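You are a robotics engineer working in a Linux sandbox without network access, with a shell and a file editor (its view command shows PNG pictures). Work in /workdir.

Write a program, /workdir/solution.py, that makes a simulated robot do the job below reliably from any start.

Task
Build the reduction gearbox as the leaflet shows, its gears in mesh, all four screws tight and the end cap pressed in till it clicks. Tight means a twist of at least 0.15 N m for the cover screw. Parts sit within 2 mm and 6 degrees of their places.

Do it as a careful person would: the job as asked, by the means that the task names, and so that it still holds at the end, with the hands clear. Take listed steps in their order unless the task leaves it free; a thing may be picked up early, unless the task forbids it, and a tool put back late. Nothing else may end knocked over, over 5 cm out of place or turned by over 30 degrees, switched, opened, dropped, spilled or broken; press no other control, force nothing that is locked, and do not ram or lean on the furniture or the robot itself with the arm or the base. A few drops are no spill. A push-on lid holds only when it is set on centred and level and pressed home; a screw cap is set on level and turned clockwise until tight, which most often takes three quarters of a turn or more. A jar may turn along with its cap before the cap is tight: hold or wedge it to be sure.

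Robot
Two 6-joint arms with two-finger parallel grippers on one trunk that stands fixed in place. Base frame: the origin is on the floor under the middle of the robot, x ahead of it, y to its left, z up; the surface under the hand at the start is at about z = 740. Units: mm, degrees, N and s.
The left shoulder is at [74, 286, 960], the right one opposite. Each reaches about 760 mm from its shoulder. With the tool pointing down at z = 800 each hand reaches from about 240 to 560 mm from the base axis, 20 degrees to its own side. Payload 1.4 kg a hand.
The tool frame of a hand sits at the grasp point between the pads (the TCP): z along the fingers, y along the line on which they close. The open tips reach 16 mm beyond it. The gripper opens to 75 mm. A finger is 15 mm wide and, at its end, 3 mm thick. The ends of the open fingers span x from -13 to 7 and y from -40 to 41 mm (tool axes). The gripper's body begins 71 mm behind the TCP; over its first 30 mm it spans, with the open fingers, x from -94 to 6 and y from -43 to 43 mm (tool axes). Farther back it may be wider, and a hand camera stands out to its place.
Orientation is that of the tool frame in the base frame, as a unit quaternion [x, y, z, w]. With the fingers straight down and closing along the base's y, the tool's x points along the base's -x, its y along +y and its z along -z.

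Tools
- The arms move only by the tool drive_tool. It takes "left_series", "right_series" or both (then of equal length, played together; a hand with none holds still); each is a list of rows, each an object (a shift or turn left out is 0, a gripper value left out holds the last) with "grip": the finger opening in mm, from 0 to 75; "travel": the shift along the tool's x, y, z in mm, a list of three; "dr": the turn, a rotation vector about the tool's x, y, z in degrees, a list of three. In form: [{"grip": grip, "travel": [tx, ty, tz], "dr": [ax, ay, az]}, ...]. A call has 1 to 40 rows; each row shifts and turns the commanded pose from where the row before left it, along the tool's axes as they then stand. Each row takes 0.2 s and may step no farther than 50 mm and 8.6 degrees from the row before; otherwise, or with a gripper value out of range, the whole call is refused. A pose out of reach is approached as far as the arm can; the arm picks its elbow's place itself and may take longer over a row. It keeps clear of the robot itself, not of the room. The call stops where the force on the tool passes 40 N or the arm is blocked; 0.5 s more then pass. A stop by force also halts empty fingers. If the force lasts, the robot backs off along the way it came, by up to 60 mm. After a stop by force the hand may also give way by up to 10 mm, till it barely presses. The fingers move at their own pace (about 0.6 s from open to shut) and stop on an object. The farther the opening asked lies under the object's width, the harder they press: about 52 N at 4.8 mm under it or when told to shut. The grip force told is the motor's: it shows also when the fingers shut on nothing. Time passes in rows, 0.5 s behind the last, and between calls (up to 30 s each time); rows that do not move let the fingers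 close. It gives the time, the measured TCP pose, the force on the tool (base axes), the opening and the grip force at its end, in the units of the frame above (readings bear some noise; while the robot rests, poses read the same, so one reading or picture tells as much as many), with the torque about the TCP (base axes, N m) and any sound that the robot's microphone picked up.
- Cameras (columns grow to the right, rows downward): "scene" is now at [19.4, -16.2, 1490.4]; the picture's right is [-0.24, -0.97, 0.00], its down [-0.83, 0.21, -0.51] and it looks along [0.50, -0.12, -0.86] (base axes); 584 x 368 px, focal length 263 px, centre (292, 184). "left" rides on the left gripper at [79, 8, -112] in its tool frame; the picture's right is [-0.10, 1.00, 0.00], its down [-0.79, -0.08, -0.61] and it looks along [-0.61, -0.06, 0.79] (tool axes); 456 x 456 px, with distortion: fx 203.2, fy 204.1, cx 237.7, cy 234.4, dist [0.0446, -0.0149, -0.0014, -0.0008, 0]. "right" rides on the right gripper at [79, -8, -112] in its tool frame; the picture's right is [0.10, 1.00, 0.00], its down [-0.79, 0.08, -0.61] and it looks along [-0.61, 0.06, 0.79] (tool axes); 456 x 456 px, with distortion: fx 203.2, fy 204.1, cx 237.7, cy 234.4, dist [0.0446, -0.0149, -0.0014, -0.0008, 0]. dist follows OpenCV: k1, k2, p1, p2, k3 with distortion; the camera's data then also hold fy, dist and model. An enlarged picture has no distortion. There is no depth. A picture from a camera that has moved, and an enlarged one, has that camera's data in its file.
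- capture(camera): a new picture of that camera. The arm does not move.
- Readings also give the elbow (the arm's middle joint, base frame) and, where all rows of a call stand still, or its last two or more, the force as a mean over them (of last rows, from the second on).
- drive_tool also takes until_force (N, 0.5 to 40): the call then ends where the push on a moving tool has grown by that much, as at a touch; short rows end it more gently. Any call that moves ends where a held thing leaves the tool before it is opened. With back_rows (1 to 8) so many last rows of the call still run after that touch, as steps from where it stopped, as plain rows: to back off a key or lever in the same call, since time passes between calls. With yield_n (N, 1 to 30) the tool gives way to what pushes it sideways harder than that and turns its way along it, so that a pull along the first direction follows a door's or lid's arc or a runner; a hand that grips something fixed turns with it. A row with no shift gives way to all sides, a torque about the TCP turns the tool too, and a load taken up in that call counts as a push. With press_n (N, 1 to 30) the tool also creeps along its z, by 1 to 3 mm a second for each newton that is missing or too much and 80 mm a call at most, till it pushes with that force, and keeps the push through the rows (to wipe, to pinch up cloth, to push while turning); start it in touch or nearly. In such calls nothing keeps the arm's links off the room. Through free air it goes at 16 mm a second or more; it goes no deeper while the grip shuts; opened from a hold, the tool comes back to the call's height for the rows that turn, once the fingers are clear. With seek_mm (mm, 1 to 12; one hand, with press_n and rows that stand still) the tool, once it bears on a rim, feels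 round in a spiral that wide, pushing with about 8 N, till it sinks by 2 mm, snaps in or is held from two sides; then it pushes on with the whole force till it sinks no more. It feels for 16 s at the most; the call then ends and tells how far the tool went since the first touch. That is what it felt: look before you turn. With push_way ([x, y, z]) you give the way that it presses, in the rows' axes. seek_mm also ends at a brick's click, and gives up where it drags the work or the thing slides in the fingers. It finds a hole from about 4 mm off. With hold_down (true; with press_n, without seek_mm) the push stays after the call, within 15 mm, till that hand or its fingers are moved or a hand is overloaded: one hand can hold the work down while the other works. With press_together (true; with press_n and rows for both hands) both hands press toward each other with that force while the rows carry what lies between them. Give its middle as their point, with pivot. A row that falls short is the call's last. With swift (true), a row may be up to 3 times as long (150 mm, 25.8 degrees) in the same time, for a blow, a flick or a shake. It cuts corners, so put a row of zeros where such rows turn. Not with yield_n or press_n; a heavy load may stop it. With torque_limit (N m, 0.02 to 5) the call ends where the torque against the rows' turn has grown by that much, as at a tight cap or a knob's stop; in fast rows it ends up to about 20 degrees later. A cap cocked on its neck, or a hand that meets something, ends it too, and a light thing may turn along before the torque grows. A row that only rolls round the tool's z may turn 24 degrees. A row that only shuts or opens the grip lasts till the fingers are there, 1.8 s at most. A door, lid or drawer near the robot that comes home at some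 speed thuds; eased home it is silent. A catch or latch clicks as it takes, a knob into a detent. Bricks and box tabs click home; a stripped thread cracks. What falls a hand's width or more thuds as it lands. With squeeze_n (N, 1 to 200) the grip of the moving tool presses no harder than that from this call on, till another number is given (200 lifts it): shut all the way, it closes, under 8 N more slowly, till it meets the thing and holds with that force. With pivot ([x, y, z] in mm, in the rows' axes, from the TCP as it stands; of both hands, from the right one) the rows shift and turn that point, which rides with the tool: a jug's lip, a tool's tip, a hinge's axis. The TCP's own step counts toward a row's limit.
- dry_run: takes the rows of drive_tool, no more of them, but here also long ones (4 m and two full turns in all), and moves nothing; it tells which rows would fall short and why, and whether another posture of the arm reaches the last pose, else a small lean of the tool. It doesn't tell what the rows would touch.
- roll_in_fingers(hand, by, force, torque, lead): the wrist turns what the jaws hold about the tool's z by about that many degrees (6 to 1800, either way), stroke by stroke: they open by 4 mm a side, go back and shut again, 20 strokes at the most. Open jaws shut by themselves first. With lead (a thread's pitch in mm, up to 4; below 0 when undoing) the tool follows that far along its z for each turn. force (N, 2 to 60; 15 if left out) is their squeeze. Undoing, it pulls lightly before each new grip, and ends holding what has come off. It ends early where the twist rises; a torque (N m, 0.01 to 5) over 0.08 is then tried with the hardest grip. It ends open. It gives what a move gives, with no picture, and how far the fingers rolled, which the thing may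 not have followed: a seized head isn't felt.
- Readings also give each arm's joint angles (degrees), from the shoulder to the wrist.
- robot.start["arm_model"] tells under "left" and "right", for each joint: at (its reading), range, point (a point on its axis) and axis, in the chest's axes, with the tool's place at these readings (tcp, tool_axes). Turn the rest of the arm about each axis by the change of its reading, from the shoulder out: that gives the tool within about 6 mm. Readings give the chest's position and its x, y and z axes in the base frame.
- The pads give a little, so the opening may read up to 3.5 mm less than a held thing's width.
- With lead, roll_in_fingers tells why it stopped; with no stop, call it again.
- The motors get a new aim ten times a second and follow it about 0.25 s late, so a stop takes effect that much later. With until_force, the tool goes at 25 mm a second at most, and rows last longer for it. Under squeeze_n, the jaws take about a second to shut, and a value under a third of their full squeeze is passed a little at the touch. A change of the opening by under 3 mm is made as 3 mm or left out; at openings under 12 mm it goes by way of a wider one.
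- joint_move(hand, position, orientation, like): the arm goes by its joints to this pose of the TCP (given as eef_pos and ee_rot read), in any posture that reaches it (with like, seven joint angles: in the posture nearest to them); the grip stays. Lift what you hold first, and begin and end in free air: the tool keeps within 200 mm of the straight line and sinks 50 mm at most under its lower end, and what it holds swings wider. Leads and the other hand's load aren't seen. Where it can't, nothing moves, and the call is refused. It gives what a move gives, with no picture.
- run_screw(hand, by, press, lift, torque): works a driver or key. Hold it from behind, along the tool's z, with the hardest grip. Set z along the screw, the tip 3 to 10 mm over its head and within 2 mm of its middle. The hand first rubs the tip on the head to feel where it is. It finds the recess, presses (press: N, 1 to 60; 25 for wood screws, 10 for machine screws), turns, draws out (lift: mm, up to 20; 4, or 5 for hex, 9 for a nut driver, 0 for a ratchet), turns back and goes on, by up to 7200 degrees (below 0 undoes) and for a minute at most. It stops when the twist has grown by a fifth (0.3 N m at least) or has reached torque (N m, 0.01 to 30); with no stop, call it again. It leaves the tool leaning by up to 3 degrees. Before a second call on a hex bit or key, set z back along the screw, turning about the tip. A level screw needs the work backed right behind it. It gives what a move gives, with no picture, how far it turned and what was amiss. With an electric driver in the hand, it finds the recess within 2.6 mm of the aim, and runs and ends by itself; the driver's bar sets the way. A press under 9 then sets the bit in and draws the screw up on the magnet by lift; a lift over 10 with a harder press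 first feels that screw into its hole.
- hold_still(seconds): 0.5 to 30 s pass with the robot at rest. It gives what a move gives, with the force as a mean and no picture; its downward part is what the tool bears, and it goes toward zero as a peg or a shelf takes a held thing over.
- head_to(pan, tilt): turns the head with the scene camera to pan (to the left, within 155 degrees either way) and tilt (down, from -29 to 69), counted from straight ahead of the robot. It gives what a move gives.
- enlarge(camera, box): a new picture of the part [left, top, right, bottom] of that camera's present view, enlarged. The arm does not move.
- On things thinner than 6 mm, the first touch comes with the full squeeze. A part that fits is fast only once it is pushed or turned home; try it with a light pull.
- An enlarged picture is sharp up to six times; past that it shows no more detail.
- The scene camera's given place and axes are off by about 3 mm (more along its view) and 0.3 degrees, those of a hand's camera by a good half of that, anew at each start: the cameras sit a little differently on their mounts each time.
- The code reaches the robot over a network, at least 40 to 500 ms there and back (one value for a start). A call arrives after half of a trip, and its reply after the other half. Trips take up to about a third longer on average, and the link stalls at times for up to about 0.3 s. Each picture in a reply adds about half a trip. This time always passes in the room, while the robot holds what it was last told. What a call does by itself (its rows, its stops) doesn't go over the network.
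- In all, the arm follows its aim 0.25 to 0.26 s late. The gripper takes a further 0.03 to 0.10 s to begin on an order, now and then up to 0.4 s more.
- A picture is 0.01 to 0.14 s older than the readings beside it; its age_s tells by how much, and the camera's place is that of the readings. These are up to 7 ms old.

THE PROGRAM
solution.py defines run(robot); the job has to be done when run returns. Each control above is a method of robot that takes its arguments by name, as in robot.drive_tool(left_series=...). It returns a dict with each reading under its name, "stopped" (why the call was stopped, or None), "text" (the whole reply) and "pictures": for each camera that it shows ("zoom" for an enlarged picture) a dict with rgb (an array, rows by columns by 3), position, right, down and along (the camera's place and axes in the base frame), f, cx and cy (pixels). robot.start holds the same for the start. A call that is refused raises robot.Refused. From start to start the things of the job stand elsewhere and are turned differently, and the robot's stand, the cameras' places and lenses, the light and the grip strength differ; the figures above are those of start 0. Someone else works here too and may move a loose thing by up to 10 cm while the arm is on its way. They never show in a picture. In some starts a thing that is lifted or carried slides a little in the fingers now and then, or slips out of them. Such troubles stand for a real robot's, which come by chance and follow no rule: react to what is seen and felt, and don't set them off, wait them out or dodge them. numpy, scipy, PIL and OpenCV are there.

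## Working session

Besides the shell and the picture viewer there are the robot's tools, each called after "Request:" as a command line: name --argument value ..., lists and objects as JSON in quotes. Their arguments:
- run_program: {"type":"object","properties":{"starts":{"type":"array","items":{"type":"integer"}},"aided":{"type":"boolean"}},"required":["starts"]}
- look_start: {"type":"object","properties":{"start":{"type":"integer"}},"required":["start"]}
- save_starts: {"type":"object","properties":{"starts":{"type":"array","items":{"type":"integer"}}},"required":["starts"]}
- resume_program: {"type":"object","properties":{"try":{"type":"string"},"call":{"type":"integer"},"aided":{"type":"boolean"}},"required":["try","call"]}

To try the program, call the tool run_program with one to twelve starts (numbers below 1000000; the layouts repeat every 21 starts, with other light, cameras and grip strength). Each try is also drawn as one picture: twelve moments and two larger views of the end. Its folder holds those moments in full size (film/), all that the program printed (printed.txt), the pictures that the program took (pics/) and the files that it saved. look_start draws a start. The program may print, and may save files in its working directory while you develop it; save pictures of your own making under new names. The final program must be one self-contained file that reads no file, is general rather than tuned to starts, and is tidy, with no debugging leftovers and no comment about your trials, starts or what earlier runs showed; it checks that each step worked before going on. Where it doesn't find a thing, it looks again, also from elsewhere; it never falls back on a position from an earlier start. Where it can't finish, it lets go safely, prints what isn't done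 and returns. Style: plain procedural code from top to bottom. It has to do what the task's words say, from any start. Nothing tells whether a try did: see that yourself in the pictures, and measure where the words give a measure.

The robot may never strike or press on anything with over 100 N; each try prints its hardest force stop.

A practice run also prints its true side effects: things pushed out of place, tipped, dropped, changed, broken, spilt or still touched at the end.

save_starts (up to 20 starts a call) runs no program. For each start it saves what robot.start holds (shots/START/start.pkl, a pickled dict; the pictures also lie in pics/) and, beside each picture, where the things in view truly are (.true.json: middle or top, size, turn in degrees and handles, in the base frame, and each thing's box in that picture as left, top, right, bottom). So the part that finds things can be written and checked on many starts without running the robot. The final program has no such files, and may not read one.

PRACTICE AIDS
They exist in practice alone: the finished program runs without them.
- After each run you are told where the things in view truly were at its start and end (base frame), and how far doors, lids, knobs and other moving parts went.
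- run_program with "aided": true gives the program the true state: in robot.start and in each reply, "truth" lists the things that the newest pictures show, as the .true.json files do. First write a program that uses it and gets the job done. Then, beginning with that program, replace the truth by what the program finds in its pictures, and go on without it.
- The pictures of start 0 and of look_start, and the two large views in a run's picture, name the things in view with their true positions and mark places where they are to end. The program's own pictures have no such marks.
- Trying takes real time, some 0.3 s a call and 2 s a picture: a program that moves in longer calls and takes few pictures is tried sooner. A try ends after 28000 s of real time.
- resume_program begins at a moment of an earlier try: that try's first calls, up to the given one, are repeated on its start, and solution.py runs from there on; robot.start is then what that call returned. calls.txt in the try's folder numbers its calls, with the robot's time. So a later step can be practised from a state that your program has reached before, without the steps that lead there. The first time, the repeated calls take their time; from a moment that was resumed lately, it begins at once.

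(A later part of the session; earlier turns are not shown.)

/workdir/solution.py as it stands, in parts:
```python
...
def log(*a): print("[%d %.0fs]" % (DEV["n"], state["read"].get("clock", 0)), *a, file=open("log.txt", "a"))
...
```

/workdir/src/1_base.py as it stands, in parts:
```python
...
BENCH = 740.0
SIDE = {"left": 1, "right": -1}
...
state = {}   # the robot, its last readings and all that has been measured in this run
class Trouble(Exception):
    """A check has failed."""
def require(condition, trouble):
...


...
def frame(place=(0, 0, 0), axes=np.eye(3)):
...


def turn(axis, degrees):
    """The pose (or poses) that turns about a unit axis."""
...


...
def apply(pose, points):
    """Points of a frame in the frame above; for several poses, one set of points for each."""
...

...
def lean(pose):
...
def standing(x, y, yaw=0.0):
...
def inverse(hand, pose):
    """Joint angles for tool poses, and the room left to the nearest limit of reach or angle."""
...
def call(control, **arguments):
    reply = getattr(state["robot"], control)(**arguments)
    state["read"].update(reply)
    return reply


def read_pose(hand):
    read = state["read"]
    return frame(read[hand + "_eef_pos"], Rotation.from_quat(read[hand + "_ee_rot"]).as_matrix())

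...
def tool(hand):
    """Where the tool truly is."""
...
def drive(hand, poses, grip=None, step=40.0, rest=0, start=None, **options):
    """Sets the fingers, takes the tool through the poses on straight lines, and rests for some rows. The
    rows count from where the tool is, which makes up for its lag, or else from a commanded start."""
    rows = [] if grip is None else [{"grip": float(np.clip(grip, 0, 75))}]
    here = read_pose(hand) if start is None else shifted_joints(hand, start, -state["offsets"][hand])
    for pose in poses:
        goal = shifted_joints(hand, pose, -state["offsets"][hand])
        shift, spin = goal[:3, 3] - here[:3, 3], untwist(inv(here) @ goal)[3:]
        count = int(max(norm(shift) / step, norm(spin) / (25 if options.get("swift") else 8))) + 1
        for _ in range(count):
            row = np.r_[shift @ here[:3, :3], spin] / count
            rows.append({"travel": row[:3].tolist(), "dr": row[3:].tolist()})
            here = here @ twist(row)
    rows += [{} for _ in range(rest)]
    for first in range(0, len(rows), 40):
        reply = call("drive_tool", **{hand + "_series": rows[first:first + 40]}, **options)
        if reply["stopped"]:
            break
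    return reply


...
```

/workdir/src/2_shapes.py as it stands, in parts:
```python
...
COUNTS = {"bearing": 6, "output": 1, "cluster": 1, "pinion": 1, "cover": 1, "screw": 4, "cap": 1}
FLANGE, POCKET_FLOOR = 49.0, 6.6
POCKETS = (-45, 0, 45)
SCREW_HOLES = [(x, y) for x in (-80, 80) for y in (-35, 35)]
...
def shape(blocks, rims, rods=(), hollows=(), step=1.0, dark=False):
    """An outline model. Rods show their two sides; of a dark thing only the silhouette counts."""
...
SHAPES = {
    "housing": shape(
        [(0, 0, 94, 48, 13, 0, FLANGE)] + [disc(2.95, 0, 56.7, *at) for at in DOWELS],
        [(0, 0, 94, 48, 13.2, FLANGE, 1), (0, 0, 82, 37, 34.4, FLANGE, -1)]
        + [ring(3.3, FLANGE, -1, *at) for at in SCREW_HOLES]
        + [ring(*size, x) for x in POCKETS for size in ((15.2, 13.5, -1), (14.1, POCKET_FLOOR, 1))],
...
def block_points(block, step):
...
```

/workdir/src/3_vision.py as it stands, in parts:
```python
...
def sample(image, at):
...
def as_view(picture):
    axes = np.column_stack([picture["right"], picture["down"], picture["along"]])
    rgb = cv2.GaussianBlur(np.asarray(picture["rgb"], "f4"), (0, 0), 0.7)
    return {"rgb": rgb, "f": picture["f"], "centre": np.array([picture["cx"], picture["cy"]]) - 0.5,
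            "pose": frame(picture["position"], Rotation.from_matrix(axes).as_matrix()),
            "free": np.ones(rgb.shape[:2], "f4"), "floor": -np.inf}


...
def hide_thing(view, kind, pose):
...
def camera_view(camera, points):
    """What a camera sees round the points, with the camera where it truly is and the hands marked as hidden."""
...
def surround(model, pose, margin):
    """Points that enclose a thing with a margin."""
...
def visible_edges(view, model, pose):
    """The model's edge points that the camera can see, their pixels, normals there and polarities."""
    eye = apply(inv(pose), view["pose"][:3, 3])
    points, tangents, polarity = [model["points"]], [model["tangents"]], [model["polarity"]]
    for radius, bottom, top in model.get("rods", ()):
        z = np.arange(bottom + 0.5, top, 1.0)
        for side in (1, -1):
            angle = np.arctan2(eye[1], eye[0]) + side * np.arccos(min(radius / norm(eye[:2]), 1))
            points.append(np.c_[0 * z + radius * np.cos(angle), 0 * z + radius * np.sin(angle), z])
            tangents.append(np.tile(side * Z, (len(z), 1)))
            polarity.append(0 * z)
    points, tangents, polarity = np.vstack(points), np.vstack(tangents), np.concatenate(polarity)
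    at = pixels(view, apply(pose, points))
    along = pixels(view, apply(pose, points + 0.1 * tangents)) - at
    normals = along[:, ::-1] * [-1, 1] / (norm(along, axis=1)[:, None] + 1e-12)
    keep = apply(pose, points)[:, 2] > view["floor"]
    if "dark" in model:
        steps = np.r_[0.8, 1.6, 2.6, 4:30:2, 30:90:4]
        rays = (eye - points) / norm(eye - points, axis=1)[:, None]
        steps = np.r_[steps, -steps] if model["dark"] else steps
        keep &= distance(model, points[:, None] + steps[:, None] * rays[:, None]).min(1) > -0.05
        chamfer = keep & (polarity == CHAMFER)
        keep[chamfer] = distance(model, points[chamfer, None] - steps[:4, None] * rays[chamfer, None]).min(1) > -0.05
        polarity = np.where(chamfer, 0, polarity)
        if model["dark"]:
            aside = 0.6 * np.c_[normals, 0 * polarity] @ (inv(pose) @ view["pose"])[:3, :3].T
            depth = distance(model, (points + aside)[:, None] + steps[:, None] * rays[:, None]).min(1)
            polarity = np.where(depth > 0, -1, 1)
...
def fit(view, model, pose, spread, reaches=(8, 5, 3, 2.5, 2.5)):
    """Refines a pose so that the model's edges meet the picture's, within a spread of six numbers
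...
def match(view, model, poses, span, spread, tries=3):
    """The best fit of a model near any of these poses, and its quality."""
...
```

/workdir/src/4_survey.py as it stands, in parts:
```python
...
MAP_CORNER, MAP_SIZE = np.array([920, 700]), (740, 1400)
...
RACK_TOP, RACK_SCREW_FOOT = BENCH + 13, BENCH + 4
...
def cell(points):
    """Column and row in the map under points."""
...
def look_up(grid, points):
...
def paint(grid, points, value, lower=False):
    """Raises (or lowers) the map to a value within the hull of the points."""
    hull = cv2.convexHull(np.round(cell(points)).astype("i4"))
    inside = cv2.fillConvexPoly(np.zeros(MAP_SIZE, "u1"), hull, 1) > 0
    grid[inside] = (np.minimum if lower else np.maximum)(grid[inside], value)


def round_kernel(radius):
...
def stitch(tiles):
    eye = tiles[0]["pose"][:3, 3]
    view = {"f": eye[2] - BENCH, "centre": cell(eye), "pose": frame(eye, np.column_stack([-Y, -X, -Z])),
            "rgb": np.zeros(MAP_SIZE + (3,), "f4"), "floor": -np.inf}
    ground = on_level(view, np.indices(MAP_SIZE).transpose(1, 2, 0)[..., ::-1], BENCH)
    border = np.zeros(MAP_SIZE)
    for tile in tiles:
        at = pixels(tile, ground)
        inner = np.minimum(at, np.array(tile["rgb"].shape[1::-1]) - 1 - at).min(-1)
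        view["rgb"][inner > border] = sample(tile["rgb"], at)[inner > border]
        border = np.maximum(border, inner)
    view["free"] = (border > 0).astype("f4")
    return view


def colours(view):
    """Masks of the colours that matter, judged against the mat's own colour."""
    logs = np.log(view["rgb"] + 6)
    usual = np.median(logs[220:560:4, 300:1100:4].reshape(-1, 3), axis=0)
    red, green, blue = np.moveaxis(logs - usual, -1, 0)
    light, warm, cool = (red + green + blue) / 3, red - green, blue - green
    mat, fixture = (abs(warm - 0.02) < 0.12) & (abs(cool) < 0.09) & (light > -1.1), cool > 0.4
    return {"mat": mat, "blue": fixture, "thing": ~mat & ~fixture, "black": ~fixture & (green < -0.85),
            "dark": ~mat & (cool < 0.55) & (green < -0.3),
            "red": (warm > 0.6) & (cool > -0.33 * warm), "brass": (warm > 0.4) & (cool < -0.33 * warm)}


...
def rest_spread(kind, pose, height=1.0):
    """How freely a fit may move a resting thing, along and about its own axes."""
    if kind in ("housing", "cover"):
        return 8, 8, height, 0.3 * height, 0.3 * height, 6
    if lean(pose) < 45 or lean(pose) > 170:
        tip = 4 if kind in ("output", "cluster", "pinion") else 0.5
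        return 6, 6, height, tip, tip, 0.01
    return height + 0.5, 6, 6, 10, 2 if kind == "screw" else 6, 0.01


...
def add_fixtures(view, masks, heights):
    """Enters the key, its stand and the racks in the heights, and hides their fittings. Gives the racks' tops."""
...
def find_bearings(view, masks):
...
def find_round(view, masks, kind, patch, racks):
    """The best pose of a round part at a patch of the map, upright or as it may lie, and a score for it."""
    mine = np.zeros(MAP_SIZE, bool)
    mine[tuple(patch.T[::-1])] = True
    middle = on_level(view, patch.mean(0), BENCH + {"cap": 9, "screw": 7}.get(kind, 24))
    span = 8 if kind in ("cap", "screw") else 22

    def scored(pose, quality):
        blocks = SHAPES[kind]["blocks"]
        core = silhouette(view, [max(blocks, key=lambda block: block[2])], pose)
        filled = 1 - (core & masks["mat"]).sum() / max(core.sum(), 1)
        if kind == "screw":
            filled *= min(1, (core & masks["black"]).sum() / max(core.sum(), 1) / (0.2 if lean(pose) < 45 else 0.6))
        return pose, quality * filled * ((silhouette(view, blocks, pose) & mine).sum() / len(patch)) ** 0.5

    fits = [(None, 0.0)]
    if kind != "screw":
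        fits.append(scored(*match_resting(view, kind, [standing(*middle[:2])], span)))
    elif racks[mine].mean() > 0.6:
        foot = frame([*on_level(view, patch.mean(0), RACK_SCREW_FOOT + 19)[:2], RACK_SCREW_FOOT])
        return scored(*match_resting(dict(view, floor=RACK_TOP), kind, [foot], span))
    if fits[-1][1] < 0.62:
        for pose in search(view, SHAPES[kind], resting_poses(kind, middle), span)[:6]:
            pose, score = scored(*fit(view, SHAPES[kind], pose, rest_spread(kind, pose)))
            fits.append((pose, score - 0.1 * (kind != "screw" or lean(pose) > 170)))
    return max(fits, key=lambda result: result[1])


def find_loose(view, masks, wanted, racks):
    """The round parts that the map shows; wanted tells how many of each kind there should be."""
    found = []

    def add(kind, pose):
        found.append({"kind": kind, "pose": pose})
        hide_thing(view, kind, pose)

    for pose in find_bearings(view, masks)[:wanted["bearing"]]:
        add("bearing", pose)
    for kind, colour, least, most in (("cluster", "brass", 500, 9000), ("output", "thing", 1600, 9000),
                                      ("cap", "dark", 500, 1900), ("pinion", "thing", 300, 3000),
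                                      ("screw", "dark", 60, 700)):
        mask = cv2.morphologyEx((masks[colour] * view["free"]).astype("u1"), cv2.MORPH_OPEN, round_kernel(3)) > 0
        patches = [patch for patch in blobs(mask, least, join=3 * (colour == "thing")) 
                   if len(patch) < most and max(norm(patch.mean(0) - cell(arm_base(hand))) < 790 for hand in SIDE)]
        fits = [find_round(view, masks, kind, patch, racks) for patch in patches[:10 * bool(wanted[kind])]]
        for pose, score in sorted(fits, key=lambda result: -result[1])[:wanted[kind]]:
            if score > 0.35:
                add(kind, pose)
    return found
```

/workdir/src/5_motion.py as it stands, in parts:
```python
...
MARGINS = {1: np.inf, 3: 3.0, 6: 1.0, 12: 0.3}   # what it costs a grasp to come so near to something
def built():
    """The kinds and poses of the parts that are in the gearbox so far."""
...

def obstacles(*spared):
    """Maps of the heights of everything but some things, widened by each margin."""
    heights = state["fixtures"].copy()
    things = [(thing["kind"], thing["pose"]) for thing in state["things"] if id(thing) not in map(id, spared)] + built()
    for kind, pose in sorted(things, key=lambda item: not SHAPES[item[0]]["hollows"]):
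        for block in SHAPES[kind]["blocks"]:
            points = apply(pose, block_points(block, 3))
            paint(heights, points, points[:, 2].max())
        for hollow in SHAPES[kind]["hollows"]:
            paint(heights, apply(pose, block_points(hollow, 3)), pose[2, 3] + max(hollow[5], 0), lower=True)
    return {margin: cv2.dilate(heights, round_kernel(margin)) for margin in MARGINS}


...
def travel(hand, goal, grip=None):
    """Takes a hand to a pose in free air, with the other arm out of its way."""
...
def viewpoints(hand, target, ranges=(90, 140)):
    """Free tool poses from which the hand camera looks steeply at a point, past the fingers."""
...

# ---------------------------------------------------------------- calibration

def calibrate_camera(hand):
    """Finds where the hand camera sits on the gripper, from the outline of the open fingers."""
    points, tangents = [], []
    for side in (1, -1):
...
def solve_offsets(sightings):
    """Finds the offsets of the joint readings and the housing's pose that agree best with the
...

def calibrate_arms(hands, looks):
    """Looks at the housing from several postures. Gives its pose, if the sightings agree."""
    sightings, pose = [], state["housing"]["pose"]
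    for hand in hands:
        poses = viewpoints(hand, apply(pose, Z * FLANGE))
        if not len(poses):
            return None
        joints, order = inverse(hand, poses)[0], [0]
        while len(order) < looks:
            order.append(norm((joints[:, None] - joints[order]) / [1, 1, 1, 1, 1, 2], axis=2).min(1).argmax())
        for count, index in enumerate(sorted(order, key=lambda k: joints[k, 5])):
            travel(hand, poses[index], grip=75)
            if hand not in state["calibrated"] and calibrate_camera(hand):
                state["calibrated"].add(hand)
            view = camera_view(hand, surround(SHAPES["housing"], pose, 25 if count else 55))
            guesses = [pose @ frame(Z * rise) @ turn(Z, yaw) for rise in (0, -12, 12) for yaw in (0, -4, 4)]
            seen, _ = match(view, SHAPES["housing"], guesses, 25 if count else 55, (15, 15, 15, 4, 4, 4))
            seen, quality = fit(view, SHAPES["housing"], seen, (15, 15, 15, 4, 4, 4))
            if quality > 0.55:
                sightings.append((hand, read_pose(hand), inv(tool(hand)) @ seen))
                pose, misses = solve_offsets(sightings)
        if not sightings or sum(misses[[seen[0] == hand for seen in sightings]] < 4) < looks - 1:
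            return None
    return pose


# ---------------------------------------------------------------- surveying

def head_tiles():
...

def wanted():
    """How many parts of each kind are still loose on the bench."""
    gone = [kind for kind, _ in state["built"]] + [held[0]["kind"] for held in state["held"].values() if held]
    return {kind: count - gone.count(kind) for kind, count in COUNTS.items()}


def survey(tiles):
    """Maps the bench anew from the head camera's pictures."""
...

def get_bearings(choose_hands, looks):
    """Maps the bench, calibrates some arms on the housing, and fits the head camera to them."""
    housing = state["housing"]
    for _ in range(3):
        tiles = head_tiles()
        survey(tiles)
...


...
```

```bash
cd /workdir; cp -r src src_bak1; python - <<'EOF'
import re
def sub(f,a,b,n=1):
    s=open(f).read(); assert a in s,(f,a); open(f,'w').write(s.replace(a,b) if n==0 else s.replace(a,b,n))
# base
sub('src/1_base.py','''    reply = getattr(state["robot"], control)(**arguments)
    state["read"].update(reply)
    return reply
''','''    try:
        reply = getattr(state["robot"], control)(**arguments)
    except state["robot"].Refused as refusal:
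        raise Trouble(f"the robot has refused a call ({refusal})")
    state["read"].update(reply)
    state["heard"] += str(reply.get("heard", ""))
    return reply
''')
sub('src/1_base.py','''    rows = [] if grip is None else [{"grip": float(np.clip(grip, 0, 75))}]
''','''    rows = [] if grip is None else [{"grip": float(np.clip(grip, 0, 75))}]
''')
# vision: a screen of heights instead of a floor
sub('src/3_vision.py','''"free": np.ones(rgb.shape[:2], "f4"), "floor": -np.inf}''','''"free": np.ones(rgb.shape[:2], "f4")}''')
sub('src/3_vision.py','''    keep = apply(pose, points)[:, 2] > view["floor"]
    if "dark" in model:
        steps = np.r_[0.8, 1.6, 2.6, 4:30:2, 30:90:4]
        rays = (eye - points) / norm(eye - points, axis=1)[:, None]
        steps''','''    keep, steps = np.ones(len(points), bool), np.r_[0.8, 1.6, 2.6, 4:30:2, 30:90:4]
    rays = (eye - points) / norm(eye - points, axis=1)[:, None]
    if "heights" in view:
        sights = apply(pose, points[:, None] + steps[:, None] * rays[:, None])
        keep &= (sights[..., 2] > look_up(view["heights"], sights) - 2.5).all(1)
    if "dark" in model:
        steps''')
sub('src/3_vision.py','''    """The model's edge points that the camera can see, their pixels, normals there and polarities."""''','''    """The model's edge points that the camera can see, their pixels, normals there and polarities.
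    A view may bring a map of the heights of other things that stand in its way."""''')
sub('src/4_survey.py','''"rgb": np.zeros(MAP_SIZE + (3,), "f4"), "floor": -np.inf}''','''"rgb": np.zeros(MAP_SIZE + (3,), "f4")}''')
sub('src/4_survey.py','''        inner = np.minimum(at, np.array(tile["rgb"].shape[1::-1]) - 1 - at).min(-1)
''','''        inner = np.minimum(at, np.array(tile["rgb"].shape[1::-1]) - 1 - at).min(-1) * sample(tile["free"], at)
''')
sub('src/4_survey.py','''dict(view, floor=RACK_TOP)''','''dict(view, heights=np.full(MAP_SIZE, RACK_TOP + 2))''')
sub('src/4_survey.py','''def colours(view):
    """Masks of the colours that matter, judged against the mat's own colour."""
    logs = np.log(view["rgb"] + 6)
    usual = np.median(logs[220:560:4, 300:1100:4].reshape(-1, 3), axis=0)
''','''def colours(view):
    """Masks of the colours that matter, judged against the mat's own colour."""
    logs, middle = np.log(view["rgb"] + 6), np.s_[220:560:4, 300:1100:4]
    usual = np.median(logs[middle][view["free"][middle] > 0], axis=0)
''')
sub('src/4_survey.py','''    for pose in find_bearings(view, masks)[:wanted["bearing"]]:
        add("bearing", pose)
''','''    def likely(kind, pose):
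        return not any(kind == other and norm(pose[:2, 3] - place[:2]) < 15 for other, place in state["ruled out"])

    for pose in [pose for pose in find_bearings(view, masks) if likely("bearing", pose)][:wanted["bearing"]]:
        add("bearing", pose)
''')
sub('src/4_survey.py','''        for pose, score in sorted(fits, key=lambda result: -result[1])[:wanted[kind]]:
            if score > 0.35:
                add(kind, pose)
''','''        fits = [(pose, score) for pose, score in fits if score > 0.35 and likely(kind, pose)]
        for pose, _ in sorted(fits, key=lambda result: -result[1])[:wanted[kind]]:
            add(kind, pose)
''')
sub('src/4_survey.py','''(colour == "thing")) \n''','''(colour == "thing"))\n''')
sub('src/4_survey.py','''        tip = 4 if kind in ("output", "cluster", "pinion") else 0.5
''','''        tip = 4 if kind in SHAFTS or 2 < lean(pose) < 45 else 0.5
''')
sub('src/2_shapes.py','''FLANGE, POCKET_FLOOR = 49.0, 6.6
''','''SHAFTS = ("output", "cluster", "pinion")
FLANGE, POCKET_FLOOR = 49.0, 6.6
''')
# motion
sub('src/5_motion.py','''def obstacles(*spared):
    """Maps of the heights of everything but some things, widened by each margin."""
    heights = state["fixtures"].copy()
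    things = [(thing["kind"], thing["pose"]) for thing in state["things"] if id(thing) not in map(id, spared)] + built()
    for kind, pose in sorted(things, key=lambda item: not SHAPES[item[0]]["hollows"]):
        for block in SHAPES[kind]["blocks"]:
            points = apply(pose, block_points(block, 3))
            paint(heights, points, points[:, 2].max())
        for hollow in SHAPES[kind]["hollows"]:
            paint(heights, apply(pose, block_points(hollow, 3)), pose[2, 3] + max(hollow[5], 0), lower=True)
    return {margin: cv2.dilate(heights, round_kernel(margin)) for margin in MARGINS}
''','''def obstacles(*spared):
    """Maps of the heights of everything but some things, as they are and widened by each margin."""
    heights = state["fixtures"].copy()
    things = [(thing["kind"], thing["pose"]) for thing in state["things"] if id(thing) not in map(id, spared)] + built()
    for kind, pose in sorted(things, key=lambda item: not SHAPES[item[0]]["hollows"]):
        for block in SHAPES[kind]["blocks"]:
            points = apply(pose, block_points(block, 3))
            paint(heights, points, points[:, 2].max())
        for hollow in SHAPES[kind]["hollows"]:
            paint(heights, apply(pose, block_points(hollow, 3)), pose[2, 3] + max(hollow[5], 0), lower=True)
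    return {margin: cv2.dilate(heights, round_kernel(margin)) for margin in (0, *MARGINS)}
''')
sub('src/4_survey.py','''    hull = cv2.convexHull(np.round(cell(points)).astype("i4"))
    inside = cv2.fillConvexPoly(np.zeros(MAP_SIZE, "u1"), hull, 1) > 0
    grid[inside] = (np.minimum if lower else np.maximum)(grid[inside], value)
''','''    hull = cv2.convexHull(np.clip(np.round(cell(points)), 0, np.array(MAP_SIZE[::-1]) - 1).astype("i4"))
    left, top, width, height = cv2.boundingRect(hull)
    inside = cv2.fillConvexPoly(np.zeros((height, width), "u1"), hull - np.int32([left, top]), 1) > 0
    part = grid[top:top + height, left:left + width]
    part[inside] = (np.minimum if lower else np.maximum)(part[inside], value)
''')
s=open('src/5_motion.py').read()
a=s.index('def calibrate_arms('); b=s.index('# ---------------------------------------------------------------- surveying')
s=s[:a]+'''def calibrate_arms():
    """Looks at the housing from several postures of each arm that can get there. Gives its pose."""
    sightings, pose = [], state["housing"]["pose"]
    state["ready"] = set()
    for hand in SIDE:
        poses = viewpoints(hand, apply(pose, Z * FLANGE))
        if len(poses) < SIGHTINGS:
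            continue
        joints, order = inverse(hand, poses)[0], [0]
        while len(order) < SIGHTINGS:
            order.append(norm((joints[:, None] - joints[order]) / [1, 1, 1, 1, 1, 2], axis=2).min(1).argmax())
        for count, index in enumerate(sorted(order, key=lambda k: joints[k, 5])):
            travel(hand, poses[index], grip=75)
            if hand not in state["mounted"] and calibrate_camera(hand):
                state["mounted"].add(hand)
            view = camera_view(hand, surround(SHAPES["housing"], pose, 25 if count else 55))
            guesses = [pose @ frame(Z * rise) @ turn(Z, yaw) for rise in (0, -12, 12) for yaw in (0, -4, 4)]
            seen, _ = match(view, SHAPES["housing"], guesses, 25 if count else 55, (15, 15, 15, 4, 4, 4))
            seen, quality = fit(view, SHAPES["housing"], seen, (15, 15, 15, 4, 4, 4))
            if quality > 0.55:
                sightings.append((hand, read_pose(hand), inv(tool(hand)) @ seen))
                pose, misses = solve_offsets(sightings)
        agreeing = sightings and sum(misses[[seen[0] == hand for seen in sightings]] < 4)
        require(agreeing and agreeing >= SIGHTINGS - 1, "the sightings of the housing disagree")
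        state["ready"].add(hand)
    require(state["ready"], "the housing is out of reach")
    return pose


'''+s[b:]
a=s.index('def get_bearings(')
s=s[:a]+'''def calibrate():
    """Maps the bench, calibrates the arms on the housing, and fits the head camera to them."""
    tiles = head_tiles()
    survey(tiles)
    view = camera_view("scene", surround(SHAPES["housing"], state["housing"]["pose"], 25))
    seen, quality = match(view, SHAPES["housing"], [state["housing"]["pose"]], 15, (20, 20, 20, 3, 3, 3))
    require(quality > 0.5, "the housing isn't found")
    correction = calibrate_arms() @ inv(seen)
    require(norm(apply(correction, seen[:3, 3]) - seen[:3, 3]) < 35, "the housing has been moved")
    state["head error"] = correction @ state["head error"]
    survey(tiles)


def scan(kind):
    """Searches the bench with the hand cameras for parts of a kind that the head camera doesn't see."""
    state["ruled out"] = []
    for hand in sorted(state["ready"], key=lambda hand: (hand == "left") == (kind in ("screw", "cap", "cover"))):
        for x, y in ((440, 190), (560, 330), (460, 470), (580, 60)):
            missing = wanted()[kind] - len(loose(kind))
            spot = np.array([x, y * SIDE[hand], BENCH])
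            poses = viewpoints(hand, spot, ranges=(190, 150))
            if missing <= 0 or not len(poses):
                continue
            travel(hand, poses[0], grip=75)
            view = stitch([camera_view(hand, spot + 150 * np.array([X, -X, Y, -Y]))])
            masks = colours(view)
            view["free"] *= state["mat"]
            for other in [(thing["kind"], thing["pose"]) for thing in state["things"]] + built():
                hide_thing(view, *other)
            racks = add_fixtures(view, masks, state["fixtures"].copy())
            state["things"] += find_loose(view, masks, dict(dict.fromkeys(COUNTS, 0), **{kind: missing}), racks)


def wake(robot):
    """Takes note of the cameras, and turns the head to the bench."""
    state.update(robot=robot, read=dict(robot.start), heard="", things=[], built=[], shunned=[], parked=set(),
                 mounted=set(), ready=set(), housing={"kind": "housing", "pose": standing(500, 0, 90)},
                 held=dict.fromkeys(SIDE), offsets=dict.fromkeys(SIDE, np.zeros(6)),
                 fixtures=np.full(MAP_SIZE, BENCH + 120, "f4"))
    state["head error"], state["ruled out"] = np.eye(4), []
    state["lens"] = {hand: as_view(robot.start["pictures"][hand]) for hand in SIDE}
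    state["mount"] = {hand: inv(read_pose(hand)) @ state["lens"][hand]["pose"] for hand in SIDE}
    call("head_to", pan=0, tilt=58)
    state["lens"]["scene"] = as_view(call("capture", camera="scene")["pictures"]["scene"])
'''
s=s.replace('''def wanted():''','''def loose(kind):
    """The things of a kind that aren't built in yet, the nearest to the gearbox first."""
    return sorted((thing for thing in state["things"] if thing["kind"] == kind),
                  key=lambda thing: norm((thing["pose"] - state["housing"]["pose"])[:2, 3]))


def wanted():''').replace('''# ---------------------------------------------------------------- calibration
''','''# ---------------------------------------------------------------- calibration

SIGHTINGS = 4   # of the housing, for each arm

''')
open('src/5_motion.py','w').write(s)
EOF
grep -n "looks" runs/014_start35/solution.py | tail -3; grep -n "get_bearings" runs/014_start35/solution.py; head -30 runs/014_start35/log.txt | cut -c1-200; head -32 runs/014_start35/calls.txt | awk '{printf "%s:%s ",$2,$4}'
```

```text
1029:def align(hand, seat, height, tolerance=0.7, looks=4):
1031:    for count in range(looks):
1039:        if count == looks - 1 or norm(miss[:2]) < tolerance and abs(miss[2]) < 3:
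868:def get_bearings(choose_hands, looks):
1122:    log(get_bearings(lambda: list(SIDE), 4)); save("cal")
1.3:head_to 1.7:capture 6.0:drive_tool 9.5:drive_tool 9.9:enlarge 10.4:enlarge 11.0:enlarge 11.5:enlarge 12.0:enlarge 12.5:enlarge 24.3:enlarge 31.1:drive_tool 31.4:enlarge 31.9:enlarge 36.3:drive_tool 36.6:enlarge 40.4:drive_tool 40.8:enlarge 45.0:drive_tool 45.3:enlarge 51.6:drive_tool 59.2:drive_tool 59.5:enlarge 60.1:enlarge 64.7:drive_tool 65.0:enlarge 68.9:drive_tool 69.3:enlarge 75.1:drive_tool 75.5:enlarge 98.2:drive_tool 102.4:drive_tool head: cannot open 'runs/014_start35/log.txt' for reading: No such file or directory
```

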